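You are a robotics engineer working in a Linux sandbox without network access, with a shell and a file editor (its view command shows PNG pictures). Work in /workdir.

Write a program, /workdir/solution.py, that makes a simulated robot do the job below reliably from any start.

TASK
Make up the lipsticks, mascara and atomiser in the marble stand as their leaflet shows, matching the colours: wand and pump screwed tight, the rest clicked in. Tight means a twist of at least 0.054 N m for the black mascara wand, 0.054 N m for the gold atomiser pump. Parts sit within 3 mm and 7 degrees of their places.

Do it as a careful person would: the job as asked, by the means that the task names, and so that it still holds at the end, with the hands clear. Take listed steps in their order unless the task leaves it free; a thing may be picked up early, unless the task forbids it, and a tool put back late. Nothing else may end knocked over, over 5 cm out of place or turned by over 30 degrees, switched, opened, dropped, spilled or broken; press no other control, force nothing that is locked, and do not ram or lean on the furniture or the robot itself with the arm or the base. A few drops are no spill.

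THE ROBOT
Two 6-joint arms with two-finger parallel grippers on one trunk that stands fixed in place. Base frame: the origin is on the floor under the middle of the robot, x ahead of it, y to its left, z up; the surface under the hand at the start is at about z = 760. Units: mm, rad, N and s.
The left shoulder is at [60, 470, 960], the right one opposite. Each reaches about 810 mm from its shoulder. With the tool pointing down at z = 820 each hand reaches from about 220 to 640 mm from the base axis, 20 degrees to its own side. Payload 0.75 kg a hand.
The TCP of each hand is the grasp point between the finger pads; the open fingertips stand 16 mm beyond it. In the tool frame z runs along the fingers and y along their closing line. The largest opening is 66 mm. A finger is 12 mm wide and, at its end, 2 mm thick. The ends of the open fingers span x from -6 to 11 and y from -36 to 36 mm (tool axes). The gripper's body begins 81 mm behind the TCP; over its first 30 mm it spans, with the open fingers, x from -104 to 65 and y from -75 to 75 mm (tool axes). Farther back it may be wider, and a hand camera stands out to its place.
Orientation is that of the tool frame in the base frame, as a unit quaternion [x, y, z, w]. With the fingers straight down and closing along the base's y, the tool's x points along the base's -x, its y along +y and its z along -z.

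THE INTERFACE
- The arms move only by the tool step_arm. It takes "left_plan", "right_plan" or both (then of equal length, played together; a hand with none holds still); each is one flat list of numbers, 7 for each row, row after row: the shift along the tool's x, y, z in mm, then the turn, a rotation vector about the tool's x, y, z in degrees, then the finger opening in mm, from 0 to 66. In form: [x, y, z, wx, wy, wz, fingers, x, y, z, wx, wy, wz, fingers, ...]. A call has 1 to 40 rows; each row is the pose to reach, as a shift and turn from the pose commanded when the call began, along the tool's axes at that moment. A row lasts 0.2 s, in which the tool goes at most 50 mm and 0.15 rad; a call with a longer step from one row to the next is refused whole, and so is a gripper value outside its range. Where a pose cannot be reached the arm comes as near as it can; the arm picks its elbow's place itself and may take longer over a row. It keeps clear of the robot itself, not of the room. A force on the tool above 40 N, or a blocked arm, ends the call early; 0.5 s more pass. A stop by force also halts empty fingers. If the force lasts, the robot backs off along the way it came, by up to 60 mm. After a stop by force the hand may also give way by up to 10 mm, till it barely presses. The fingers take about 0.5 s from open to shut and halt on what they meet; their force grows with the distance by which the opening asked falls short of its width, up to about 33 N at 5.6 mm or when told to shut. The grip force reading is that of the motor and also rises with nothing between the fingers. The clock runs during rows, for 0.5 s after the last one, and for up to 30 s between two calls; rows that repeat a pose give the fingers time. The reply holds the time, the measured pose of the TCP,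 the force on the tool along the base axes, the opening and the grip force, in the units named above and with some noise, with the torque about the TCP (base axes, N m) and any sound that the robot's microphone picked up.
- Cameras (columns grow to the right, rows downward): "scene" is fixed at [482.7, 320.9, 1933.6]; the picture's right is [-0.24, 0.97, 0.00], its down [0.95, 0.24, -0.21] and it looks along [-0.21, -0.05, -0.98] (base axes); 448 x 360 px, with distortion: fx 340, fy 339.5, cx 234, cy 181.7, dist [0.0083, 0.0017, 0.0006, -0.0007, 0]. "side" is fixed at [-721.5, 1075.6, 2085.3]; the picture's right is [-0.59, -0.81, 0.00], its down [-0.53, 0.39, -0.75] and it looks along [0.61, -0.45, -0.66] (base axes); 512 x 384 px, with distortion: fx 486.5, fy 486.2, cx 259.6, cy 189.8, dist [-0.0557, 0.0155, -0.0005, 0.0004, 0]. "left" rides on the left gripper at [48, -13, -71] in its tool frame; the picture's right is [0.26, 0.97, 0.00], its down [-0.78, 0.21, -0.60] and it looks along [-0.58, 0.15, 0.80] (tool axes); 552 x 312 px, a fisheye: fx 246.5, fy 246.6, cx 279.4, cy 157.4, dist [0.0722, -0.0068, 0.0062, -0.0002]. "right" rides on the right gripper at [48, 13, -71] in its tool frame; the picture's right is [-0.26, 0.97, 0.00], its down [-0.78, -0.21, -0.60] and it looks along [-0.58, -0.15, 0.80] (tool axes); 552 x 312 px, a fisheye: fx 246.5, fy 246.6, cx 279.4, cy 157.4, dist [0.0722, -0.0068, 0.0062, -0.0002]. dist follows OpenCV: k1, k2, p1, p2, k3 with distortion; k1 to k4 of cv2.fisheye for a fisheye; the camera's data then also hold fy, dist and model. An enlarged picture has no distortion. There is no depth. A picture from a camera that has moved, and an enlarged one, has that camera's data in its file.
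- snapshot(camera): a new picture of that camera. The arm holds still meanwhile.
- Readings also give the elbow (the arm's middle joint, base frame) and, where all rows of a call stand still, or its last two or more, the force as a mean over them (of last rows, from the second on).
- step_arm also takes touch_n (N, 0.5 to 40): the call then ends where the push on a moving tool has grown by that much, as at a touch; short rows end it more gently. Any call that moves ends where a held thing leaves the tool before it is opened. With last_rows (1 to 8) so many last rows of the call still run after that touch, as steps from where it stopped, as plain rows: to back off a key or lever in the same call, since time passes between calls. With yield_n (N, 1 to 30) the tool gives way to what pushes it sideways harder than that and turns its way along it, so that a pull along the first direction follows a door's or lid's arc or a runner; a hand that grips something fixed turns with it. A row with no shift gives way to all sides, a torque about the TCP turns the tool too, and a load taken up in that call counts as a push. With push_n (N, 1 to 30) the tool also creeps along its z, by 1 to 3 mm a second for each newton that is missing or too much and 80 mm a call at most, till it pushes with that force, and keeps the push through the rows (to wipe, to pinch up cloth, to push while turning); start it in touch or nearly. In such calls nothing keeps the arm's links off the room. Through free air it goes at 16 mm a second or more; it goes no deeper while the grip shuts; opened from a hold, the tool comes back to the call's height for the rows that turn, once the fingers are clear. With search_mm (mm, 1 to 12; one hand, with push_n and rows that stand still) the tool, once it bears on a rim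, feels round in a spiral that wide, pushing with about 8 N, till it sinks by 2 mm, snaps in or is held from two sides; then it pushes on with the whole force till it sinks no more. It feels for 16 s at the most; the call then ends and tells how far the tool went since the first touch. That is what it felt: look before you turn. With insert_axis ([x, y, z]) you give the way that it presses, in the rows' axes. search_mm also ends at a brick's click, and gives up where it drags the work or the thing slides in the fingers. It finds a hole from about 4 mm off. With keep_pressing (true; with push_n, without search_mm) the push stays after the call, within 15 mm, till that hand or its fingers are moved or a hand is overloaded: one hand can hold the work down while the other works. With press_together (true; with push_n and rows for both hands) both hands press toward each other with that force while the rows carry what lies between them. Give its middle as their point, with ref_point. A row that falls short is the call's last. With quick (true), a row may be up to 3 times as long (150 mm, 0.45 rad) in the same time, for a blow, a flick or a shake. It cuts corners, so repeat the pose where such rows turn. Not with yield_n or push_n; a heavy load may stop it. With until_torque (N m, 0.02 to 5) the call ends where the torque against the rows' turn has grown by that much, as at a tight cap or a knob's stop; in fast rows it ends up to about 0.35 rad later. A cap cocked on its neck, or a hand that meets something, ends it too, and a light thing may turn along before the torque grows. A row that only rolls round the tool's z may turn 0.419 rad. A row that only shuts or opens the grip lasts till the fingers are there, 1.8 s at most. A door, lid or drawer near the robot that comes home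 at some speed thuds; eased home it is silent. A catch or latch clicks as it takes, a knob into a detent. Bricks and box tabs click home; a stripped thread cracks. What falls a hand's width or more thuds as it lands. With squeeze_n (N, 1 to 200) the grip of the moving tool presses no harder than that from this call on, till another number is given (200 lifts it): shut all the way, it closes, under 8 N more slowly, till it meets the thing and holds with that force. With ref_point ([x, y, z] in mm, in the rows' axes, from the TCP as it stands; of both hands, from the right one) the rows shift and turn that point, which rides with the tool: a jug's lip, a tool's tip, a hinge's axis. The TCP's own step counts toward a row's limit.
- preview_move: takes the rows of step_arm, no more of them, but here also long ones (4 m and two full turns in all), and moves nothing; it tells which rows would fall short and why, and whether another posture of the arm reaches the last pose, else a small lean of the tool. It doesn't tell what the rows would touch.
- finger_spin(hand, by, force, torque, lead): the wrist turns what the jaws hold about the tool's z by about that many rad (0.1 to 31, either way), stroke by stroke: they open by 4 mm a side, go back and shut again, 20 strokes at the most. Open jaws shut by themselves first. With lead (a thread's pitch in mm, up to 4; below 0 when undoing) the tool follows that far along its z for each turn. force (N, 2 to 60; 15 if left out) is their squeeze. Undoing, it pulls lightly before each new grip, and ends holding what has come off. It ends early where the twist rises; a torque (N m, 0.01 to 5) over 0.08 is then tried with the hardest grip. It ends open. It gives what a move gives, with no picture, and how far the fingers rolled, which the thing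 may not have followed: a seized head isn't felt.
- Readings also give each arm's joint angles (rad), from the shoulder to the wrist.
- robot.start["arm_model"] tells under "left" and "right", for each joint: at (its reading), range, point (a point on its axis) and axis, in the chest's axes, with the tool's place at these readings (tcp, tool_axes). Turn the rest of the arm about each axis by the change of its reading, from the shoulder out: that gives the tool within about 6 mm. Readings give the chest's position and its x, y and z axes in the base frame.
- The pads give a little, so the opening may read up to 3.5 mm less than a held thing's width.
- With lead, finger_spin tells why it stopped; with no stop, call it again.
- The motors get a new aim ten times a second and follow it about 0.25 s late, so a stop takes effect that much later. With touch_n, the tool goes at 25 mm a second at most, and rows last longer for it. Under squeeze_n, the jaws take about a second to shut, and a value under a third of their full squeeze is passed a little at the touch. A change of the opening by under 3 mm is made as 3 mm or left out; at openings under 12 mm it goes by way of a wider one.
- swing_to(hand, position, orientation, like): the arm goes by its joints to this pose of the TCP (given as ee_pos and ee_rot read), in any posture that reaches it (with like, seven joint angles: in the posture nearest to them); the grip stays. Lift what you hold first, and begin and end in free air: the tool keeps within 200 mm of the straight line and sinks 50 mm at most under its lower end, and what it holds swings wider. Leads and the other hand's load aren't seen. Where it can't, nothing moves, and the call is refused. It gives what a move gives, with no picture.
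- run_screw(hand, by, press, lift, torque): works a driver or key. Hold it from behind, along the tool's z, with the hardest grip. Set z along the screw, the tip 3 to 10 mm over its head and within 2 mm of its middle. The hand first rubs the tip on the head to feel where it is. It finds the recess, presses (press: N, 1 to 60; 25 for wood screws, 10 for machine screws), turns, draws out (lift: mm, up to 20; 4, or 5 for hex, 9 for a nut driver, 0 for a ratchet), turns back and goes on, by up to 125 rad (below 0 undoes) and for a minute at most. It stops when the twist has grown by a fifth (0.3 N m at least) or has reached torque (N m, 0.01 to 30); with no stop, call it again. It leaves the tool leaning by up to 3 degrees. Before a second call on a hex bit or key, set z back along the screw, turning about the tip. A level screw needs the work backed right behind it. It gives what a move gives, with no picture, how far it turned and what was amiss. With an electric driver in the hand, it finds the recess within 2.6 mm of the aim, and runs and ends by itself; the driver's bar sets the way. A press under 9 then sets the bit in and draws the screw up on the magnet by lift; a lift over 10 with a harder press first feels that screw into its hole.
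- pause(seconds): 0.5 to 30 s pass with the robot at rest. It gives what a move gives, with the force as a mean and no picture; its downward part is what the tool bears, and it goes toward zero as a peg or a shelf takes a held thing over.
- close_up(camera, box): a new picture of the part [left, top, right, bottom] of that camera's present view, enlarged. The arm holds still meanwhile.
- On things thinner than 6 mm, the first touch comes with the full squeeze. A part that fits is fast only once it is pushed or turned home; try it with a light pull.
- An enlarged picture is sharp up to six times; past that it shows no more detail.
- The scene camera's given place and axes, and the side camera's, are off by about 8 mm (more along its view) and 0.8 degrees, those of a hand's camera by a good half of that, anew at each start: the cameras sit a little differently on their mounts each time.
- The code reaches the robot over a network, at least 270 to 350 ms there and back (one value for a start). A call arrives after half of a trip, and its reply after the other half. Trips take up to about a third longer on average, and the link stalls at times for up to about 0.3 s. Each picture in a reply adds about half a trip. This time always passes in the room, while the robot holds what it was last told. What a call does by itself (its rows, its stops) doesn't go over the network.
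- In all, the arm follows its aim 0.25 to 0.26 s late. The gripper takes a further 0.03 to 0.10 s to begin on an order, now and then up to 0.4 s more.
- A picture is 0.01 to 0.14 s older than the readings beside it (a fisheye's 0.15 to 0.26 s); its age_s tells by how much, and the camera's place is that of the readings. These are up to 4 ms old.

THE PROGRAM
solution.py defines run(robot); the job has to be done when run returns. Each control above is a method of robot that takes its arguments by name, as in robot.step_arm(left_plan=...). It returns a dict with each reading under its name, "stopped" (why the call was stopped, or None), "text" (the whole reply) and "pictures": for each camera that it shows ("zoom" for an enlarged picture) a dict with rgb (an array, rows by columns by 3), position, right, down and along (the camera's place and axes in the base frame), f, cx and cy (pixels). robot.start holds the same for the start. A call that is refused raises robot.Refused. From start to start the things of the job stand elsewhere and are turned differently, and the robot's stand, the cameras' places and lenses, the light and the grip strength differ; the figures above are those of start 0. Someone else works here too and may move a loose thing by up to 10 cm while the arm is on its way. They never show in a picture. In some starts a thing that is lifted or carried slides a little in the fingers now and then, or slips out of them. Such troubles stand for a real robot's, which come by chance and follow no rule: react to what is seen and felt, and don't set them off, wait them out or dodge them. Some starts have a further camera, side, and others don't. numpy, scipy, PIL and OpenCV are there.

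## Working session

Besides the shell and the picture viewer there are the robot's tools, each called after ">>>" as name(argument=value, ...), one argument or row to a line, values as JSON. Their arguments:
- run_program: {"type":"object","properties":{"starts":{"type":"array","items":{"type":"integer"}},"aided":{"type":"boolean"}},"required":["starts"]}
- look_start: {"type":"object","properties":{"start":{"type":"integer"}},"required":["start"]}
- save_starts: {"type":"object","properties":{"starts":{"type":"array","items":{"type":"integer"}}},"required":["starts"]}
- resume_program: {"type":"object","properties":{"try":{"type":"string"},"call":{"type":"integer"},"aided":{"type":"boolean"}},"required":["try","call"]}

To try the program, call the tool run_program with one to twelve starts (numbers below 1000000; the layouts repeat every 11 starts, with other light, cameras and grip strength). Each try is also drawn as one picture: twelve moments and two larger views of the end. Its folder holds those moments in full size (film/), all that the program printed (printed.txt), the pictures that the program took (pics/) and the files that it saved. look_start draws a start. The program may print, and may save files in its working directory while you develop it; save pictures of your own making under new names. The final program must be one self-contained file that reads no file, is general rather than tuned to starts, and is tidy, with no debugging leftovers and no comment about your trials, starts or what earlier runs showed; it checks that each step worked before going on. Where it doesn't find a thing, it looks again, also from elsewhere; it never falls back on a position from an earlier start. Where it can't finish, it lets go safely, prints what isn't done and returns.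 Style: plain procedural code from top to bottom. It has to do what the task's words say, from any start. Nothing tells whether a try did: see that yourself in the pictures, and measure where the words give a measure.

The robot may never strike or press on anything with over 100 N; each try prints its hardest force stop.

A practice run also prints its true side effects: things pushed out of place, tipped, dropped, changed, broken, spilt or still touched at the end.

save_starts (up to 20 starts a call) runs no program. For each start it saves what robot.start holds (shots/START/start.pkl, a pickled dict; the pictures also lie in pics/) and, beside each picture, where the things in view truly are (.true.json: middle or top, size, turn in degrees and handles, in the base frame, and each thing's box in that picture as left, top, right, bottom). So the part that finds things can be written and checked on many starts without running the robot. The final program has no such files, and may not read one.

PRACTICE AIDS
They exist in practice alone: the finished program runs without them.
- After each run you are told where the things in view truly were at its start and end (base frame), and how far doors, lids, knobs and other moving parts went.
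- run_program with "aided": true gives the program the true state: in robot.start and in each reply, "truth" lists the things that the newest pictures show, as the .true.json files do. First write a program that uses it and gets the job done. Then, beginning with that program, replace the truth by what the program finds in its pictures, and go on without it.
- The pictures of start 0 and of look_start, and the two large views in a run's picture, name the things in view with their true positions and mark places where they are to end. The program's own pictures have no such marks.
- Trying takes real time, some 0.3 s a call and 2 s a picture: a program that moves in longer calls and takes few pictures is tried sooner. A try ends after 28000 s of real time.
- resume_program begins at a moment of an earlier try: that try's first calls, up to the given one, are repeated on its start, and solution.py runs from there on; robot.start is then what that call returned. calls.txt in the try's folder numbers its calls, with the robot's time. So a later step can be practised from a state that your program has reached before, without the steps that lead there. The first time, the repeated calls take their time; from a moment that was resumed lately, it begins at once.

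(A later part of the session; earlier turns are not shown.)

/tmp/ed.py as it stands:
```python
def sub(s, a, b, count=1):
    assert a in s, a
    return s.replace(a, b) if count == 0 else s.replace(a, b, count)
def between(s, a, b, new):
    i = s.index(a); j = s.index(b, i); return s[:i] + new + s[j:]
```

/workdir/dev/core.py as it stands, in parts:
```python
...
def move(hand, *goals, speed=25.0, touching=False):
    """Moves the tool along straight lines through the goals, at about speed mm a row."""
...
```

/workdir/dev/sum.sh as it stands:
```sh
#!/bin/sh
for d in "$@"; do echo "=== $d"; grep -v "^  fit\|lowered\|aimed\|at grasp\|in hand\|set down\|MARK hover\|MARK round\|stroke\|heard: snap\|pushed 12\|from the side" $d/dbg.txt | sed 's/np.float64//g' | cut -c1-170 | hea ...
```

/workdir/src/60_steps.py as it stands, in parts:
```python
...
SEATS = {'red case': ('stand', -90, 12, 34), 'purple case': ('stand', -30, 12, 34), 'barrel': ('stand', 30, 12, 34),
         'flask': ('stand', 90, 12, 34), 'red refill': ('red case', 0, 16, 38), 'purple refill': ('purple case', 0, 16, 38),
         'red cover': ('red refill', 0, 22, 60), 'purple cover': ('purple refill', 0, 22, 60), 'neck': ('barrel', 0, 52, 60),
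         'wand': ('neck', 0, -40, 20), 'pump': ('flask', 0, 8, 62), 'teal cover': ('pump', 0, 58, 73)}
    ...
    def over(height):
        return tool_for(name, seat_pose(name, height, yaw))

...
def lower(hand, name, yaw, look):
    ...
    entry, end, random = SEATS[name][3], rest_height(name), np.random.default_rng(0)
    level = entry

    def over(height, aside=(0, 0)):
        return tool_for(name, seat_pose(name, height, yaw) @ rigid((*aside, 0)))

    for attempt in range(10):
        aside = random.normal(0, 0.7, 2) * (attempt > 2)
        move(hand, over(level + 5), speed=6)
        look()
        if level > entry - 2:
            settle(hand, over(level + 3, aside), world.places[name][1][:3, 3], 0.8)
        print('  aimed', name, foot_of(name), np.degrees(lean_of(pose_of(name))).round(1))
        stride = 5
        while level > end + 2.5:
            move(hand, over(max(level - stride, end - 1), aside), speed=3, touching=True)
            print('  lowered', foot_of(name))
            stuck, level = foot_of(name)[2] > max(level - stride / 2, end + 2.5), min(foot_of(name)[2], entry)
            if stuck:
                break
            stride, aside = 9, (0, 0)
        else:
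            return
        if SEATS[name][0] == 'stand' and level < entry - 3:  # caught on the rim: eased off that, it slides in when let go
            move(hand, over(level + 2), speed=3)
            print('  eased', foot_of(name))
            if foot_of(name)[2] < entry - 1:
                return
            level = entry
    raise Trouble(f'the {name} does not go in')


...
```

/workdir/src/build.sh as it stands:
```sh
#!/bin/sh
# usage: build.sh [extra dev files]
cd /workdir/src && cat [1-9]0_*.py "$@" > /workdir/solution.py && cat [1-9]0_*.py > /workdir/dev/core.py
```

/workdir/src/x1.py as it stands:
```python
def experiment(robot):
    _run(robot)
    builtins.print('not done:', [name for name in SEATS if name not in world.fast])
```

```bash
cd /workdir/runs; grep -v "^  fit\|MARK\|at grasp\|in hand" 032*/dbg.txt | sed 's/np.float64//g' | cut -c1-170 | head -90
```

```text
TRIAL 0 (0, 0.8)
  aimed barrel [-0.91 -0.47 37.45] 0.1
  lowered [-0.23  0.23 28.9 ]
  lowered [-0.09 -0.53 19.2 ]
  lowered [ 0.19  0.49 12.29]
seated barrel [ 0.07  0.04 12.12] 0.0 [(0.57), (0.5)] [([424.0, 153.0, 802.0], 0)]
TRIAL 0 (0, 0.8)
  aimed barrel [-0.4  -0.2  37.44] 0.1
  lowered [-0.62 -0.33 29.66]
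  lowered [-0.78  0.14 29.09]
  eased [-0.63 -0.2  29.41]
seated barrel [ 0.01  0.02 12.57] 0.0 [(0.57), (0.25)] [([424.0, 153.0, 802.0], 0)]
TRIAL 0 (1.5, 0.5)
  aimed barrel [ 0.28  1.32 36.77] 0.1
  lowered [ 0.1   1.3  29.17]
  lowered [ 0.06  1.41 29.13]
  eased [-0.36 -0.68 29.64]
seated barrel [ 0.01  0.02 12.59] 0.0 [(0.6), (0.18)] [([424.0, 153.0, 802.0], 0)]
TRIAL 0 (0, -1.5)
  aimed barrel [ 1.5   0.12 37.38] 0.2
  lowered [ 0.56 -0.19 28.86]
  lowered [ 0.7   0.95 28.75]
  eased [ 0.58 -0.54 29.03]
seated barrel [ 0.01  0.04 12.34] 0.0 [(0.57), (0.25)] [([424.0, 153.0, 802.0], 0)]
TRIAL 0 (-1.5, 0.5)
  aimed barrel [-0.33 -1.54 36.82] 0.2
  lowered [ 0.4  -0.75 30.51]
  lowered [ 0.49 -0.23 28.91]
  eased [ 0.6  -0.79 29.87]
seated barrel [ 0.08  0.05 12.25] 0.0 [(0.58), (0.2)] [([423.0, 153.0, 802.0], 0)]
TRIAL 0 (0, 1)
  aimed barrel [-0.55  0.23 37.88] 0.3
  lowered [-0.88 -0.58 29.29]
  lowered [-0.62  0.45 28.93]
  eased [-0.55 -0.51 31.03]
seated barrel [ 0.11  0.05 11.69] 0.0 [(0.64), (0.31)] [([423.0, 153.0, 802.0], 0)]
TRIAL 1 (0, 1)
  aimed barrel [-0.84  0.48 37.43] 0.2
  lowered [-0.95  0.76 29.09]
  lowered [-0.96  1.02 28.96]
  eased [-0.96  1.02 28.96]
seated barrel [-0.05  0.02 12.31] 1.0 [(0.58), (0.26)] [([423.0, 153.0, 802.0], 0)]
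TRIAL 0 (0, 0)
  aimed barrel [-0.07  0.43 38.48] 0.1
  lowered [-0.08  0.88 28.99]
  lowered [-0.01  1.42 28.94]
  eased [-0.05 -0.6  30.14]
seated barrel [ 0.07  0.03 12.48] 0.0 [(0.62), (0.26)] [([423.0, 153.0, 802.0], 0)]
```

```bash
cd /workdir/src; python3 - <<'E'
exec(open('/tmp/ed.py').read())
p='60_steps.py'; s=open(p).read()
s=sub(s," + getattr(world, 'bias', 0)\n        move(hand, over(level + 5)","\n        move(hand, over(level + 5)")
s=sub(s,"stride, aside = 9, np.zeros(2) + getattr(world, 'bias', 0)","stride, aside = 9, (0, 0)")
s=sub(s,"""        if SEATS[name][0] == 'stand' and level < entry - 3:
            if not getattr(world, 'plain', 0):
                move(hand, over(level + 2), speed=3)  # it has caught on the socket's rim; clear of that, it slides in when let go
""","""        if SEATS[name][0] == 'stand' and level < entry - 3:  # caught on the rim: eased off that, it slides in when let go
            move(hand, over(level + 2), speed=3)
""")
open(p,'w').write(s)
E
grep -n "getattr" [1-9]0_*.py; ./build.sh hooks.py x1.py; cd ..; python3 -c "import solution"; ls runs | tail -3; sed -n '/^def lower/,/^def click_in/p' src/60_steps.py
```

```text
031_start8
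031_start9
032_start9
def lower(hand, name, yaw, look):
    """Lowers the held part into its seat in short steps, drawing back and aiming anew whenever it meets something."""
    entry, end, random = SEATS[name][3], rest_height(name), np.random.default_rng(0)
    level = entry

    def over(height, aside=(0, 0)):
        return tool_for(name, seat_pose(name, height, yaw) @ rigid((*aside, 0)))

    for attempt in range(10):
        aside = random.normal(0, 0.7, 2) * (attempt > 2)
        move(hand, over(level + 5), speed=6)
        look()
        if level > entry - 2:
            settle(hand, over(level + 3, aside), world.places[name][1][:3, 3], 0.8)
        print('  aimed', name, foot_of(name), np.degrees(lean_of(pose_of(name))).round(1))
        stride = 5
        while level > end + 2.5:
            move(hand, over(max(level - stride, end - 1), aside), speed=3, touching=True)
            print('  lowered', foot_of(name))
            stuck, level = foot_of(name)[2] > max(level - stride / 2, end + 2.5), min(foot_of(name)[2], entry)
            if stuck:
                break
            stride, aside = 9, (0, 0)
        else:
            return
        if SEATS[name][0] == 'stand' and level < entry - 3:  # caught on the rim: eased off that, it slides in when let go
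            move(hand, over(level + 2), speed=3)
            print('  eased', foot_of(name))
            if foot_of(name)[2] < entry - 1:
                return
            level = entry
    raise Trouble(f'the {name} does not go in')


def click_in(hand, name):
```

>>> run_program(
  starts=[8,10,12,14],
  aided=true,
)

```text
start 8: the program ran to its end; ended at 1141 s after 675 calls; force stops 0; side effects: none; picture: runs/033_start8/film.png
truly, at the start (base frame, mm): marble stand middle [482.0, 173.0, 777.0], turned -66.0 degrees; red lipstick case middle [347.0, -117.0, 784.0], turned -87.0 degrees; purple lipstick case middle [456.0, 5.0, 784.0], turned -87.0 degrees; black mascara barrel middle [460.0, -52.0, 795.0], turned -87.0 degrees; teal atomiser flask middle [408.0, -172.0, 796.0], turned -87.0 degrees; red lipstick refill middle [402.0, -56.0, 795.0], turned -87.0 degrees; purple lipstick refill middle [344.0, -59.0, 795.0], turned -87.0 degrees; red lipstick cover middle [340.0, -1.0, 786.0], turned -87.0 degrees; purple lipstick cover middle [398.0, 2.0, 786.0], turned -87.0 degrees; white mascara neck middle [350.0, -175.0, 775.0], turned -87.0 degrees; black mascara wand middle [463.0, -110.0, 825.0], turned -87.0 degrees; gold atomiser pump middle [466.0, -168.0, 820.0], turned -87.0 degrees; teal atomiser cover middle [405.0, -114.0, 776.0], turned -87.0 degrees; refill block middle [405.0, -85.0, 794.0], turned -87.0 degrees; eye pencil middle [719.0, 82.0, 835.0], turned -89.0 degrees
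truly, at the end (base frame, mm): marble stand middle [481.0, 173.0, 777.0], turned -66.0 degrees; red lipstick case middle [445.0, 256.0, 791.0], turned 24.0 degrees; purple lipstick case middle [469.0, 201.0, 791.0], turned 24.0 degrees; black mascara barrel middle [494.0, 146.0, 802.0], turned 21.0 degrees; teal atomiser flask middle [311.0, 66.0, 791.0], turned -59.0 degrees; red lipstick refill middle [445.0, 256.0, 818.0], turned -7.0 degrees; purple lipstick refill middle [469.0, 201.0, 818.0], turned -6.0 degrees; red lipstick cover middle [445.0, 256.0, 832.0], turned 0.0 degrees; purple lipstick cover middle [469.0, 201.0, 832.0], turned 0.0 degrees; white mascara neck middle [494.0, 146.0, 834.0], turned 50.0 degrees; black mascara wand middle [494.0, 146.0, 829.0], turned -109.0 degrees; gold atomiser pump middle [465.0, -169.0, 820.0], turned -86.0 degrees; teal atomiser cover middle [403.0, -115.0, 776.0], turned -87.0 degrees; refill block middle [404.0, -86.0, 794.0], turned -87.0 degrees; make-up set leaflet middle [486.0, 613.0, 893.0], turned -74.0 degrees; lipstick cap middle [738.0, 206.0, 806.0], turned 174.0 degrees
not done: ['flask', 'pump', 'teal cover']

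start 10: the program ran to its end; ended at 1516 s after 818 calls; force stops 0; side effects: none; picture: runs/033_start10/film.png
truly, at the start (base frame, mm): marble stand middle [437.0, 180.0, 777.0], turned -92.0 degrees; red lipstick case middle [350.0, -128.0, 784.0], turned -88.0 degrees; purple lipstick case middle [463.0, -9.0, 784.0], turned -88.0 degrees; black mascara barrel middle [465.0, -67.0, 795.0], turned -88.0 degrees; teal atomiser flask middle [410.0, -185.0, 796.0], turned -88.0 degrees; red lipstick refill middle [407.0, -69.0, 795.0], turned -88.0 degrees; purple lipstick refill middle [349.0, -71.0, 795.0], turned -88.0 degrees; red lipstick cover middle [347.0, -13.0, 786.0], turned -88.0 degrees; purple lipstick cover middle [405.0, -11.0, 786.0], turned -88.0 degrees; white mascara neck middle [352.0, -186.0, 775.0], turned -88.0 degrees; black mascara wand middle [466.0, -125.0, 825.0], turned -88.0 degrees; gold atomiser pump middle [468.0, -183.0, 820.0], turned -88.0 degrees; teal atomiser cover middle [408.0, -127.0, 776.0], turned -88.0 degrees; refill block middle [409.0, -98.0, 794.0], turned -88.0 degrees; eye pencil middle [719.0, 82.0, 835.0], turned -89.0 degrees
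truly, at the end (base frame, mm): marble stand middle [437.0, 180.0, 777.0], turned -92.0 degrees; red lipstick case middle [441.0, 269.0, 791.0], turned -2.0 degrees; purple lipstick case middle [439.0, 210.0, 791.0], turned -92.0 degrees; black mascara barrel middle [436.0, 150.0, 802.0], turned -2.0 degrees; teal atomiser flask middle [434.0, 90.0, 803.0], turned -2.0 degrees; red lipstick refill middle [441.0, 269.0, 818.0], turned -34.0 degrees; purple lipstick refill middle [439.0, 210.0, 818.0], turned -32.0 degrees; red lipstick cover middle [441.0, 269.0, 832.0], turned -30.0 degrees; purple lipstick cover middle [439.0, 210.0, 832.0], turned -27.0 degrees; white mascara neck middle [328.0, 165.0, 767.0], turned 16.0 degrees; black mascara wand middle [464.0, -130.0, 825.0], turned -87.0 degrees; gold atomiser pump middle [434.0, 90.0, 817.0], turned -79.0 degrees; teal atomiser cover middle [434.0, 90.0, 850.0], turned -28.0 degrees; refill block middle [407.0, -104.0, 794.0], turned -87.0 degrees; make-up set leaflet middle [447.0, 613.0, 893.0], turned -81.0 degrees; lipstick cap middle [738.0, 206.0, 806.0], turned 174.0 degrees
not done: ['neck', 'wand']

start 12: the program ran to its end; ended at 1334 s after 797 calls; force stops 0; side effects: ts pump is still touched; picture: runs/033_start12/film.png
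truly, at the start (base frame, mm): marble stand middle [422.0, 166.0, 777.0], turned -68.0 degrees; red lipstick case middle [354.0, -137.0, 784.0], turned -82.0 degrees; purple lipstick case middle [452.0, -6.0, 784.0], turned -82.0 degrees; black mascara barrel middle [460.0, -63.0, 795.0], turned -82.0 degrees; teal atomiser flask middle [419.0, -186.0, 796.0], turned -82.0 degrees; red lipstick refill middle [403.0, -71.0, 795.0], turned -82.0 degrees; purple lipstick refill middle [345.0, -79.0, 795.0], turned -82.0 degrees; red lipstick cover middle [337.0, -22.0, 786.0], turned -82.0 degrees; purple lipstick cover middle [395.0, -14.0, 786.0], turned -82.0 degrees; white mascara neck middle [362.0, -194.0, 775.0], turned -82.0 degrees; black mascara wand middle [468.0, -120.0, 825.0], turned -82.0 degrees; gold atomiser pump middle [477.0, -178.0, 820.0], turned -82.0 degrees; teal atomiser cover middle [411.0, -129.0, 776.0], turned -82.0 degrees; refill block middle [409.0, -100.0, 794.0], turned -82.0 degrees
truly, at the end (base frame, mm): marble stand middle [422.0, 166.0, 777.0], turned -68.0 degrees; red lipstick case middle [389.0, 250.0, 791.0], turned 22.0 degrees; purple lipstick case middle [411.0, 195.0, 791.0], turned 22.0 degrees; black mascara barrel middle [433.0, 139.0, 802.0], turned 19.0 degrees; teal atomiser flask middle [456.0, 83.0, 803.0], turned 22.0 degrees; red lipstick refill middle [389.0, 250.0, 818.0], turned -10.0 degrees; purple lipstick refill middle [411.0, 195.0, 818.0], turned -10.0 degrees; red lipstick cover middle [389.0, 250.0, 832.0], turned -3.0 degrees; purple lipstick cover middle [411.0, 195.0, 832.0], turned -3.0 degrees; white mascara neck middle [433.0, 139.0, 834.0], turned 19.0 degrees; black mascara wand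 middle [433.0, 139.0, 829.0], turned -105.0 degrees; gold atomiser pump middle [455.0, 84.0, 833.0], turned -143.0 degrees; teal atomiser cover middle [410.0, -129.0, 776.0], turned -82.0 degrees; refill block middle [408.0, -100.0, 794.0], turned -82.0 degrees; eye pencil middle [719.0, 82.0, 835.0], turned -89.0 degrees; lip crayon middle [744.0, 83.0, 827.0], turned -91.0 degrees
EXC LinAlgError('SVD did not converge')

start 14: the program ran to its end; ended at 1412 s after 804 calls; force stops 0; side effects: none; picture: runs/033_start14/film.png
truly, at the start (base frame, mm): marble stand middle [465.0, 187.0, 777.0], turned -93.0 degrees; red lipstick case middle [366.0, -104.0, 784.0], turned -104.0 degrees; purple lipstick case middle [507.0, -20.0, 784.0], turned -104.0 degrees; black mascara barrel middle [492.0, -77.0, 795.0], turned -104.0 degrees; teal atomiser flask middle [408.0, -175.0, 796.0], turned -104.0 degrees; red lipstick refill middle [436.0, -62.0, 795.0], turned -104.0 degrees; purple lipstick refill middle [380.0, -48.0, 795.0], turned -104.0 degrees; red lipstick cover middle [394.0, 8.0, 786.0], turned -104.0 degrees; purple lipstick cover middle [451.0, -6.0, 786.0], turned -104.0 degrees; white mascara neck middle [351.0, -160.0, 775.0], turned -104.0 degrees; black mascara wand middle [478.0, -133.0, 825.0], turned -104.0 degrees; gold atomiser pump middle [464.0, -189.0, 820.0], turned -104.0 degrees; teal atomiser cover middle [422.0, -118.0, 776.0], turned -104.0 degrees; refill block middle [431.0, -91.0, 794.0], turned -104.0 degrees
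truly, at the end (base frame, mm): marble stand middle [465.0, 187.0, 777.0], turned -93.0 degrees; red lipstick case middle [468.0, 277.0, 791.0], turned -3.0 degrees; purple lipstick case middle [466.0, 217.0, 791.0], turned -94.0 degrees; black mascara barrel middle [464.0, 157.0, 802.0], turned -5.0 degrees; teal atomiser flask middle [460.0, 98.0, 803.0], turned -4.0 degrees; red lipstick refill middle [468.0, 277.0, 818.0], turned -34.0 degrees; purple lipstick refill middle [466.0, 217.0, 818.0], turned -37.0 degrees; red lipstick cover middle [468.0, 277.0, 832.0], turned -26.0 degrees; purple lipstick cover middle [466.0, 217.0, 832.0], turned -68.0 degrees; white mascara neck middle [464.0, 157.0, 834.0], turned -31.0 degrees; black mascara wand middle [464.0, 157.0, 829.0], turned -63.0 degrees; gold atomiser pump middle [460.0, 98.0, 817.0], turned -107.0 degrees; teal atomiser cover middle [460.0, 98.0, 850.0], turned -31.0 degrees; refill block middle [428.0, -92.0, 794.0], turned -104.0 degrees; make-up set leaflet middle [502.0, 612.0, 893.0], turned -82.0 degrees; lipstick cap middle [738.0, 206.0, 806.0], turned 174.0 degrees
not done: []
```

```bash
cd /workdir/runs; N=200 ../dev/sum.sh 033* | grep -v "MARK done.*True\|pushed 22" | cut -c1-140 | head -150
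```

```text
=== 033_start10
== MARK surveyed call 22
  eased [-1.18  0.46 19.49]
seated red case [-0.01 -0.04 11.66] 0.0 [(0.97), (0.91)] [([440.0, 269.0, 791.0], 0)]
  eased [ 0.18 -0.16 17.88]
seated purple case [-0.06 -0.07 11.32] 0.0 [(0.98), (0.88)] [([438.0, 210.0, 791.0], 0)]
seated barrel [ 0.02  0.05 11.99] 1.0 [(0.68), (0.61)] [([436.0, 150.0, 802.0], 0)]
seated flask [-0.13  0.02 11.76] 0.0 [(0.68), (0.62)] [([434.0, 90.0, 803.0], 0)]
seated red refill [-0.05 -0.14 15.98] 0.0 [(0.57)] [([441.0, 269.0, 818.0], 0)]
  pushed 30 [ 0.12  1.09 14.08] ['snap']
seated purple refill [ 0.14 -0.02 15.99] 0.0 [(0.58)] [([439.0, 209.0, 818.0], 0)]
seated red cover [ 0.29  0.13 22.11] 0.0 [(0.79)] [([441.0, 269.0, 832.0], 0)]
  pushed 30 [-1.01  0.64 21.66] ['snap']
seated purple cover [ 0.35  0.23 22.13] 0.0 [(0.79)] [([439.0, 210.0, 832.0], 0)]
Trouble: the neck is not where it was
== MARK mishap neck call 505
  candidate table [209.97  53.38 767.4 ] 1.6 0.49 0.58
  candidate table [218.06 124.77 767.4 ] 1.6 0.47 0.57
  candidate table [318.66 169.5  769.99] 0.0 0.37 0.35
  end 1 0.12 72 -19.8
  end -1 0.13 69 -1.2
found neck table [209.91  53.19 767.4 ] [-1.   -0.    0.01] [([328.0, 165.0, 767.0], 90)]
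Trouble: the neck lies out of reach
== MARK mishap neck call 525
  candidate table [303.28  -8.31 767.41] 1.6 0.41 0.32
  candidate table [207.27  45.47 767.4 ] 1.6 0.36 0.29
  candidate table [211.52  10.15 767.37] 1.6 0.34 0.29
  candidate table [281.56 220.11 767.4 ] 1.6 0.5 0.08
  candidate table [276.56 160.62 767.4 ] 1.6 0.44 0.38
  candidate table [274.2  176.43 770.01] 0.0 0.37 0.35
  candidate table [ 193.25 -131.71  767.41] 1.6 0.61 0.66
  end 1 0.38 72 -1.8
  end -1 0.37 68 0.4
found neck table [ 193.34 -131.43  767.44] [ 1.  0. -0.] [([328.0, 165.0, 767.0], 90)]
Trouble: the neck lies out of reach
== MARK mishap neck call 559
  candidate table [209.97 -81.75 767.41] 1.6 0.56 0.63
  end 1 0.33 72 -4.8
  end -1 0.33 69 -0.2
found neck table [209.87 -81.77 767.42] [-1.   -0.    0.01] [([328.0, 165.0, 767.0], 90)]
Trouble: the neck lies out of reach
== MARK mishap neck call 577
  candidate table [ 310.29 -147.16  767.4 ] 1.6 0.36 0.3
  candidate table [216.21  -0.16 769.95] 0.0 0.27 0.2
  candidate table [ 210.32 -239.24  767.41] 1.6 0.26 0.3
  candidate table [209.25  57.78 767.38] 1.6 0.55 0.36
  candidate table [381.57  24.01 770.01] 0.0 0.37 0.39
  candidate table [178.84 -78.6  770.  ] 0.0 0.32 0.35
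  candidate table [203.5  174.07 767.38] 1.6 0.55 0.44
  candidate table [198.62  53.33 770.01] 0.0 0.5 0.29
  candidate table [179.8  -13.79 769.98] 0.0 0.47 0.32
  candidate table [ 215.46 -111.68  767.39] 1.6 0.78 0.41
  candidate table [ 204.19 -143.34  767.4 ] 1.6 0.76 0.68
  end 1 0.33 69 -4.6
  end -1 0.33 72 0.2
found neck table [ 204.38 -143.36  767.4 ] [-1.    0.02  0.  ] [([328.0, 165.0, 767.0], 90)]
Trouble: the neck lies out of reach
== MARK mishap neck call 613
== MARK done neck False call 613
transfer pump right 35.0
seated pump [-0.09 -0.4  14.87] 1.0 [(0.67), (0.64)] [([435.0, 90.0, 823.0], 0)]
screwed pump [-0.12 -0.04  9.03] [([434.0, 90.0, 817.0], 0)]
seated teal cover [-0.07 -0.05 58.05] 0.0 [(0.75)] [([434.0, 90.0, 850.0], 0)]
Not done: neck, wand
=== 033_start12
== MARK surveyed call 22
  eased [-0.46  0.6  21.  ]
seated red case [-0.16  0.06 12.69] 0.0 [(0.97), (0.87)] [([389.0, 251.0, 791.0], 0)]
seated purple case [-0.19 -0.14 11.72] 0.0 [(0.95), (0.87)] [([411.0, 194.0, 791.0], 0)]
seated barrel [-0.43  0.38 13.48] 1.0 [(0.54), (0.57)] [([434.0, 138.0, 802.0], 0)]
  eased [-0.49  0.82 27.39]
seated flask [-0.08  0.07 11.81] 0.0 [(0.72), (0.65)] [([456.0, 83.0, 803.0], 0)]
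seated red refill [-0.11 -0.15 15.9 ] 0.0 [(0.61)] [([389.0, 250.0, 818.0], 0)]
seated purple refill [-0.06 -0.11 15.94] 0.0 [(0.59)] [([411.0, 194.0, 818.0], 0)]
  pushed 30 [-2.27  1.01 21.36] ['snap']
seated red cover [ 0.12 -0.14 22.04] 0.0 [(0.79)] [([389.0, 250.0, 832.0], 0)]
seated purple cover [ 0.42  0.28 22.17] 0.0 [(0.75)] [([411.0, 195.0, 832.0], 0)]
seated neck [ 0.19  0.12 52.07] 0.0 [(0.7)] [([434.0, 139.0, 834.0], 0)]
transfer wand right 45.0
   !!! MOVED #593 black mascara barrel [434.0, 140.0, 807.0] 22.0 -> [434.0, 140.0, 818.0] 22.0 2
   !!! MOVED #593 white mascara neck [436.0, 143.0, 839.0] 22.0 -> [435.0, 141.0, 850.0] 22.0 2
   !!! MOVED #596 black mascara barrel [434.0, 140.0, 819.0] 22.0 -> [434.0, 138.0, 807.0] 22.0 2
   !!! MOVED #596 white mascara neck [435.0, 141.0, 851.0] 22.0 -> [434.0, 137.0, 839.0] 22.0 2
Trouble: the wand does not go in
== MARK mishap wand call 600
seated wand [  0.1   -0.11 -32.19] 0.0 [(0.67), (0.6)] [([433.0, 139.0, 835.0], 0)]
screwed wand [ -0.08   0.16 -38.94] [([433.0, 139.0, 829.0], 0)]
transfer pump right 35.0
pick up pump right 55.0 0.82
Traceback (most recent call last):
  File "solution.py", line 1672, in run
    try: experiment(Proxy(robot))
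         ~~~~~~~~~~^^^^^^^^^^^^^^
  File "solution.py", line 1676, in experiment
    _run(robot)
    ~~~~^^^^^^^
  File "solution.py", line 1599, in run
    make_up(name)
    ~~~~~~~^^^^^^
  File "solution.py", line 1669, in make_up
    DBG.current = name; _make_up(name)
                        ~~~~~~~~^^^^^^
  File "solution.py", line 1575, in make_up
    if not attempt(advance, name):
           ~~~~~~~^^^^^^^^^^^^^^^
  File "solution.py", line 1562, in attempt
    step(*arguments)
    ~~~~^^^^^^^^^^^^
  File "solution.py", line 1394, in advance
    deliver(holder, name)
    ~~~~~~~^^^^^^^^^^^^^^
  File "solution.py", line 1383, in deliver
    thread_in(hand, name, ends)
    ~~~~~~~~~^^^^^^^^^^^^^^^^^^
  File "solution.py", line 1318, in thread_in
    lower(hand, name, yaw, look)
    ~~~~~^^^^^^^^^^^^^^^^^^^^^^^
  File "solution.py", line 1190, in lower
    look()
    ~~~~^^
  File "solution.py", line 1309, in look
    observe(other, name, carry(pose_of(name), (0, 0, 25)), spread=4, half=70)
    ~~~~~~~^^^^^^^^^^^^^^^^^^^^^^^^^^^^^^^^^^^^^^^^^^^^^^^^^^^^^^^^^^^^^^^^^^
  File "solution.py", line 892, in observe
    shares = fit(view, [*(other for other in scenery() if other != name), name], spread)
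  File "solution.py", line 1645, in fit
    s = _fit(view, names, *a, **kw)
  File "solution.py", line 500, in fit
    total = search_edges(view, names, spread) if spread else np.zeros(TERMS)
            ~~~~~~~~~~~~^^^^^^^^^^^^^^^^^^^^^
  File "solution.py", line 486, in search_edges
    _, sizes, modes = np.linalg.svd(moves.reshape(-1, TERMS) @ root / np.sqrt(len(pixels)), full_matrices=False)
                      ~~~~~~~~~~~~~^^^^^^^^^^^^^^^^^^^^^^^^^^^^^^^^^^^^^^^^^^^^^^^^^^^^^^^^^^^^^^^^^^^^^^^^^^^^^
numpy.linalg.LinAlgError: SVD did not converge

=== 033_start14
== MARK surveyed call 22
  eased [-0.69 -0.26 18.52]
seated red case [-0.15 -0.15 11.63] 0.0 [(0.95), (0.9)] [([469.0, 278.0, 791.0], 0)]
Trouble: the purple case is not where it was
== MARK mishap purple case call 101
  candidate table [379.65  82.12 778.97] 0.0 0.77 0.79
found purple case table [379.65  82.12 778.97] [0.   0.01 1.  ] [([380.0, 85.0, 779.0], 0)]
  eased [-0.95 -0.24 17.72]
seated purple case [-0.03 -0.02 11.78] 0.0 [(0.98), (0.9)] [([466.0, 217.0, 791.0], 0)]
```

```bash
cd /workdir/runs; N=200 ../dev/sum.sh 033_start14 033_start8 | grep -v "MARK done.*True\|pushed 22\|seated" | cut -c1-140 | head -50; sed -n '/MARK done neck/,/Traceback/p' 033_start12/dbg.txt | grep -v stroke | cut -c1-135 | head -130
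```

```text
=== 033_start14
== MARK surveyed call 22
  eased [-0.69 -0.26 18.52]
Trouble: the purple case is not where it was
== MARK mishap purple case call 101
  candidate table [379.65  82.12 778.97] 0.0 0.77 0.79
found purple case table [379.65  82.12 778.97] [0.   0.01 1.  ] [([380.0, 85.0, 779.0], 0)]
  eased [-0.95 -0.24 17.72]
  pushed 30 [-0.46  0.06 21.03] ['snap']
  pushed 30 [-0.36  0.58 50.63] ['snap']
transfer wand left 55.0
screwed wand [ -0.03   0.03 -38.42] [([464.0, 157.0, 829.0], 0)]
transfer pump right 40.0
screwed pump [ 0.   -0.12  9.32] [([461.0, 98.0, 817.0], 0)]
All parts are in their places.
=== 033_start8
== MARK surveyed call 22
  eased [-0.55 -0.01 20.  ]
  eased [-0.84  0.64 17.9 ]
  eased [-0.8   0.38 32.05]
Trouble: the left hand cannot reach [519.  84. 933.]
== MARK mishap flask call 225
Trouble: the left hand cannot reach [520.  84. 933.]
== MARK mishap flask call 235
Trouble: the left hand cannot reach [520.  84. 933.]
== MARK mishap flask call 244
Trouble: the left hand cannot reach [520.  84. 933.]
== MARK mishap flask call 253
Trouble: the left hand cannot reach [520.  84. 933.]
== MARK mishap flask call 262
== MARK done flask False call 262
  pushed 30 [ 0.14  0.45 13.67] ['snap']
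Trouble: the right hand cannot reach [369.  59. 902.]
== MARK mishap purple refill call 346
  candidate table [370.04  57.96 790.01] 0.0 0.61 0.6
found purple refill table [370.04  57.96 790.01] [-0.    0.01  1.  ] [([370.0, 63.0, 790.0], 0)]
  pushed 30 [-0.53  0.2  14.02] ['snap']
  pushed 30 [-0.15  0.95 20.82] ['snap']
  pushed 30 [-0.12  0.41 20.93] ['snap']
transfer wand left 45.0
screwed wand [  0.02   0.2  -38.69] [([494.0, 146.0, 829.0], 0)]
Not done: flask, pump, teal cover
== MARK done neck True call 524
transfer wand right 45.0
  fit 203 #528 right z1.0 wand(14) all 0.72 own 0.65 B 0.86 S 0.69 moved [ 0.62 -1.36 -0.66] [-0.18 -0.    0.  ]
  fit 204 #530 right z1.0 wand(14) all 0.71 own 0.62 B 0.83 S 0.66 moved [-0.04 -0.12  0.08] [-0.04  0.04  0.  ]
  fit 205 #532 right z1.0 wand(14) all 0.65 own 0.49 B 0.86 S 0.08 moved [ 0.19 -0.31 -0.11] [-0.05 -0.01  0.04]
at grasp [ 0.3   0.26  0.25 -0.   -0.    0.  ]
  fit 206 #538 right z1.6 wand(1) all 0.67 own 0.67 B -1.00 S -1.00 moved [ 0.53  0.13 -0.38] [ 0.37 -0.29 -0.02]
in hand [-53.22   0.53  63.57] 19.3
  fit 207 #541 right z1.6 wand(1) all 0.73 own 0.73 B -1.00 S -1.00 moved [-0.2  -0.15  1.62] [-0.22  0.34 -0.01]
  fit 208 #542 right z1.0 wand(14) all 0.65 own 0.33 B 0.17 S 0.84 moved [-0.    0.02 -0.01] [ 0.02 -0.01 -0.01]
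  fit 209 #544 right z1.0 wand(14) all 0.68 own 0.47 B 0.08 S 0.86 moved [-0.01  0.   -0.01] [ 0.01 -0.   -0.02]
  fit 210 #546 left z1.0 stand(13) all 0.76 own 0.91 B 1.00 S 0.91 moved [ 0.   -0.86 -0.58] [-0.05  0.07 -0.07]
  fit 211 #547 left z1.5 wand(1) all 0.82 own 0.82 B -1.00 S -1.00 moved [-0.41  1.44 -1.56] [ 0.92 -0.18 -0.08]
== MARK hover wand call 547
  fit 212 #549 left z1.9 wand(14) all 0.79 own 0.83 B 1.00 S 0.90 moved [-0.17  0.46  0.17] [ 0.08 -0.03  0.03]
  fit 213 #550 right z1.6 wand(14) all 0.76 own 0.52 B 0.00 S 0.87 moved [ 0.41 -0.12  0.  ] [-0.12 -0.11  0.02]
  aimed wand [-0.36  0.02 22.06] 0.2
  lowered [-0.06  0.97 18.22]
  fit 214 #558 left z1.9 wand(14) all 0.78 own 0.82 B 1.00 S 0.98 moved [-0.07 -0.22  0.01] [-0.1   0.07 -0.05]
  fit 215 #559 right z1.6 wand(14) all 0.71 own 0.52 B 0.00 S 0.94 moved [ 0.27 -0.28 -0.17] [-0.09 -0.24  0.05]
  aimed wand [-0.27 -0.23 19.88] 0.3
  lowered [-0.26 -1.7  10.35]
  lowered [ 1.36 -1.44  2.41]
  lowered [ 1.69 -2.98 -7.24]
  lowered [  0.92  -2.89 -16.87]
  lowered [  2.54  -1.66 -25.42]
  lowered [  2.14   1.29 -27.73]
  fit 216 #570 left z1.9 wand(14) all 0.79 own 0.92 B 1.00 S 0.93 moved [-0.53 -0.05 -0.27] [ 0.02  0.06 -0.04]
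  fit 217 #571 right z1.6 wand(14) all 0.65 own 0.57 B 0.00 S 0.83 moved [ 0.29 -0.09 -0.26] [-0.03 -0.15  0.08]
  aimed wand [ -0.    -0.93 -27.27] 0.2
  lowered [  1.57   1.94 -26.92]
  fit 218 #574 left z1.9 wand(14) all 0.78 own 0.85 B 1.00 S 0.94 moved [-0.22  0.22  0.83] [ 0.03  0.09 -0.02]
  fit 219 #575 right z1.6 wand(14) all 0.67 own 0.59 B 0.00 S 0.92 moved [-0.33  0.04  0.02] [-0.    0.19 -0.02]
  aimed wand [ -0.51   1.33 -23.13] 0.8
  lowered [ -0.69  -0.27 -29.18]
  fit 220 #578 left z1.9 wand(14) all 0.78 own 0.85 B 1.00 S 0.94 moved [ 0.15 -0.13 -0.26] [-0.02 -0.16 -0.02]
  fit 221 #579 right z1.6 wand(14) all 0.68 own 0.65 B 0.00 S 0.83 moved [-0.   -0.1  -0.08] [-0.05  0.05  0.06]
  aimed wand [ -0.76   0.62 -24.63] 0.5
  lowered [  3.09   0.1  -27.19]
  fit 222 #582 left z1.9 wand(14) all 0.80 own 0.89 B 1.00 S 0.93 moved [-0.11 -0.09  0.  ] [-0.01  0.01 -0.05]
  fit 223 #583 right z1.6 wand(14) all 0.64 own 0.49 B 0.00 S 0.82 moved [ 0.18 -0.07 -0.07] [-0.02 -0.1   0.05]
  aimed wand [ -0.61  -0.57 -22.36] 0.4
  lowered [  2.23   0.2  -26.38]
  fit 224 #586 left z1.9 wand(14) all 0.80 own 0.91 B 1.00 S 0.93 moved [-0.04  0.1   0.14] [ 0.05  0.03 -0.03]
  fit 225 #587 right z1.6 wand(14) all 0.64 own 0.47 B 0.00 S 0.94 moved [-0.05 -0.17 -0.01] [-0.11  0.01  0.02]
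  aimed wand [  0.58  -2.01 -20.9 ] 0.5
  lowered [  3.79   2.34 -20.98]
  fit 226 #590 left z1.9 wand(14) all 0.72 own 0.85 B 1.00 S 0.92 moved [-0.05  0.15  0.3 ] [ 0.07 -0.01 -0.04]
  fit 227 #591 right z1.6 wand(14) all 0.65 own 0.62 B 0.00 S 0.81 moved [ 0.03 -0.21 -0.06] [-0.12 -0.03 -0.01]
  aimed wand [  0.3    1.95 -12.44] 0.6
  lowered [  5.07   3.55 -13.79]
   !!! MOVED #593 black mascara barrel [434.0, 140.0, 807.0] 22.0 -> [434.0, 140.0, 818.0] 22.0 2
   !!! MOVED #593 white mascara neck [436.0, 143.0, 839.0] 22.0 -> [435.0, 141.0, 850.0] 22.0 2
  fit 228 #594 left z1.9 wand(14) all 0.67 own 0.70 B 1.00 S 0.92 moved [-0.02  0.02 -0.09] [ 0.03 -0.02 -0.03]
  fit 229 #595 right z1.6 wand(14) all 0.64 own 0.60 B 0.00 S 0.94 moved [-0.16 -0.24  0.12] [-0.18  0.13 -0.02]
  aimed wand [ 3.76  2.92 -2.  ] 1.9
   !!! MOVED #596 black mascara barrel [434.0, 140.0, 819.0] 22.0 -> [434.0, 138.0, 807.0] 22.0 2
   !!! MOVED #596 white mascara neck [435.0, 141.0, 851.0] 22.0 -> [434.0, 137.0, 839.0] 22.0 2
  lowered [  1.39  -0.73 -12.91]
  fit 230 #598 left z1.9 wand(14) all 0.80 own 0.91 B 1.00 S 0.93 moved [-0.01 -0.01  0.01] [ 0.05  0.07 -0.1 ]
  fit 231 #599 right z1.6 wand(14) all 0.71 own 0.52 B 0.00 S 0.94 moved [0.08 0.11 0.03] [ 0.02 -0.05  0.03]
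  aimed wand [-0.7   0.02 -7.18] 0.3
  lowered [ -0.58  -0.98 -15.11]
Trouble: the wand does not go in
== MARK mishap wand call 600
  fit 232 #609 left z1.0 pump(3) all 0.83 own 0.65 B 0.96 S -1.00 moved [1.27 0.39 0.58] [ 0.03 -0.05  0.13]
  fit 233 #611 left z1.0 neck(10) all 0.75 own 0.80 B -1.00 S 0.88 moved [-1.12  0.06 -0.3 ] [-0.01  0.04 -0.1 ]
  fit 234 #615 right z1.6 wand(1) all 0.51 own 0.51 B -1.00 S -1.00 moved [-3.91 -0.5  -2.26] [-0.59  1.   -0.04]
  fit 235 #616 right z1.0 wand(14) all 0.68 own 0.39 B 0.08 S 0.82 moved [-0.05 -0.02 -0.27] [ 0.01 -0.02  0.  ]
  fit 236 #618 right z1.0 wand(14) all 0.68 own 0.51 B 0.25 S 0.86 moved [-0.04 -0.01 -0.15] [ 0.   -0.   -0.01]
  fit 237 #620 left z1.0 stand(13) all 0.72 own 0.89 B 0.95 S 0.89 moved [-0.1   0.35 -0.4 ] [ 0.03  0.1  -0.03]
  fit 238 #621 left z1.5 wand(1) all 0.81 own 0.81 B -1.00 S -1.00 moved [-1.43  1.88  1.48] [ 1.33  1.26 -0.05]
== MARK hover wand call 621
  fit 239 #623 left z1.9 wand(14) all 0.78 own 0.86 B 0.79 S 0.92 moved [ 0.59  0.31 -2.4 ] [ 0.1  -0.13  0.08]
  fit 240 #624 right z1.6 wand(14) all 0.68 own 0.40 B 0.00 S 0.90 moved [ 1.11 -0.04 -1.01] [-0.15 -0.24  0.01]
  aimed wand [-0.38  0.51 22.82] 0.3
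  lowered [-0.47 -2.26 11.96]
  lowered [-1.77 -2.5  -1.57]
  lowered [ -1.46  -3.52 -16.46]
  lowered [ -0.64  -3.71 -27.06]
  lowered [  2.93   1.36 -27.42]
  fit 241 #635 left z1.9 wand(14) all 0.80 own 0.98 B 0.95 S 0.92 moved [-0.35 -0.45 -1.15] [-0.05 -0.1  -0.01]
  fit 242 #636 right z1.6 wand(14) all 0.65 own 0.58 B 0.00 S 0.84 moved [-0.08 -0.   -0.45] [-0.01  0.16 -0.03]
  aimed wand [ -1.02  -0.57 -28.22] 0.1
  lowered [  0.99  -1.23 -30.99]
  lowered [  0.74  -1.14 -33.24]
  fit 243 #642 right z1.3 neck(13) all 0.77 own 0.00 B 0.25 S 0.82 moved [ 0.03 -0.38  0.27] [0.01 0.06 0.07]
  fit 244 #642 right z1.3 wand(1) all 0.67 own 0.67 B -1.00 S -1.00 moved [0.13 0.3  1.82] [ 0.57 -0.43 -0.05]
  fit 245 #642 right z1.3 wand(1) all 0.66 own 0.66 B -1.00 S -1.00 moved [0.74 1.28 3.82] [ 1.23 -0.87  0.04]
seated wand [  0.1   -0.11 -32.19] 0.0 [np.float64(0.67), np.float64(0.6)] [([433.0, 139.0, 835.0], 0)]
  fit 246 #643 left z1.9 wand(14) all 0.79 own 0.81 B 1.00 S 0.90 moved [ 0.17 -0.09 -1.28] [ 0.07 -0.23  0.04]
  from the side [  0.07  -0.12 -33.58]
  fit 247 #647 left z1.0 wand(14) all 0.67 own 0.54 B 1.00 S 0.66 moved [-0.12  0.38 -0.6 ] [ 0.08 -0.02 -0.09]
  fit 248 #649 left z1.0 wand(14) all 0.68 own 0.59 B 1.00 S 0.72 moved [ 0.1  -0.09 -0.08] [-0.06 -0.05  0.01]
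  fit 249 #651 left z1.0 wand(14) all 0.66 own 0.61 B 1.00 S 0.77 moved [-0.19  0.82  0.62] [ 0.12 -0.04 -0.07]
at grasp [ 0.62 -1.39 -0.63  0.01  0.   -0.  ]
== MARK round wand call 656
  fit 250 #725 left z1.5 wand(14) all 0.77 own 0.85 B 0.25 S 0.93 moved [0.11 0.37 1.43] [-0.21 -0.33 -0.08]
screwed wand [ -0.08   0.16 -38.94] [([433.0, 139.0, 829.0], 0)]
== MARK done wand True call 725
transfer pump right 35.0
  fit 251 #729 right z1.0 pump(14) all 0.62 own 0.51 B 0.65 S 0.00 moved [-0.01 -1.54 -0.67] [-0.06 -0.11  0.06]
  fit 252 #731 right z1.0 pump(14) all 0.68 own 0.55 B 0.74 S 0.00 moved [0.02 0.05 0.07] [ 0.07 -0.02 -0.01]
  fit 253 #733 right z1.0 pump(14) all 0.62 own 0.43 B 0.71 S 0.00 moved [0.17 0.08 0.14] [ 0.08 -0.03  0.02]
at grasp [ 0.63  0.03  0.78 -0.    0.01 -0.  ]
  fit 254 #739 right z1.6 pump(1) all 0.61 own 0.61 B -1.00 S -1.00 moved [ 0.4  -1.52  1.42] [-1.21 -0.55  0.05]
in hand [-28.39  -0.81  51.78] 19.3
  fit 255 #742 right z1.6 pump(1) all 0.67 own 0.67 B -1.00 S -1.00 moved [-0.03 -0.37 -0.07] [-0.34  0.04 -0.02]
  fit 256 #743 right z1.0 pump(14) all 0.69 own 0.40 B 0.91 S 0.08 moved [-0.07 -0.05 -0.03] [-0.05  0.06 -0.03]
set down [-0.89 -1.04 -1.35 -0.01  0.    0.  ]
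  fit 257 #748 right z1.0 wand(13) all 0.71 own 0.74 B 0.91 S 0.44 moved [ 0.63 -0.19 -0.49] [ 0.1   0.08 -0.19]
  fit 258 #748 right z1.0 pump(1) all 0.56 own 0.56 B -1.00 S -1.00 moved [-0.16 -0.44 -2.06] [ 1.71 -0.63  0.02]
pick up pump right 55.0 0.82
  fit 259 #751 right z1.0 wand(13) all 0.81 own 0.67 B 0.80 S 0.93 moved [ 0.57 -0.33  0.35] [ 0.   -0.03 -0.06]
  fit 260 #751 right z1.0 pump(1) all 0.47 own 0.58 B -1.00 S -1.00 moved [0.19 0.53 2.35] [ 0.07 -0.03 -0.  ]
  fit 261 #753 right z1.0 wand(13) all 0.72 own 0.81 B 0.89 S 0.82 moved [-0.01  0.33  0.96] [ 0.03 -0.06 -0.01]
  fit 262 #753 right z1.0 pump(1) all 0.59 own 0.59 B -1.00 S -1.00 moved [ 0.07  0.22 -1.28] [ 0.7  -0.26  0.04]
  fit 263 #755 right z1.0 pump(14) all 0.52 own 0.54 B 0.83 S 0.64 moved [-0.2   0.13 -0.  ] [-0.04  0.03  0.  ]
at grasp [ 0.12  1.05  0.55  0.   -0.01 -0.  ]
  fit 264 #762 right z1.6 pump(1) all 0.54 own 0.54 B -1.00 S -1.00 moved [-0.23 -3.56  0.2 ] [-1.81  0.92  0.07]
in hand [-42.49  -1.43  38.55] 19.8
  fit 265 #767 right z1.6 pump(1) all 0.54 own 0.54 B -1.00 S -1.00 moved [1.09 1.19 0.4 ] [ 1.45 -1.1   0.04]
  fit 266 #768 right z1.0 pump(14) all 0.59 own 0.51 B 0.25 S 0.67 moved [ 0.04  0.02 -0.15] [ 0.02 -0.12 -0.  ]
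  fit 267 #770 right z1.0 pump(14) all 0.59 own 0.45 B 0.79 S 0.55 moved [-0.03  0.   -0.05] [-0.   -0.01  0.02]
  fit 268 #772 left z1.0 stand(13) all 0.78 own 0.91 B 0.89 S 0.91 moved [-0.96 -0.77 -0.6 ] [-0.06  0.07 -0.03]
  fit 269 #773 left z1.5 pump(1) all 0.66 own 0.66 B -1.00 S -1.00 moved [-2.23  0.3   0.22] [ 0.27  1.19 -0.01]
== MARK hover pump call 773
  fit 270 #775 left z1.9 pump(14) all 0.75 own 0.67 B 0.63 S 0.89 moved [-0.21  0.11 -0.16] [-0.13  0.12  0.11]
  fit 271 #776 right z1.6 pump(14) all 0.55 own 0.45 B 0.00 S 0.58 moved [ 0.49 -0.73 -0.33] [-0.76  0.02 -0.05]
  aimed pump [ 0.22  0.62 65.6 ] 0.1
```

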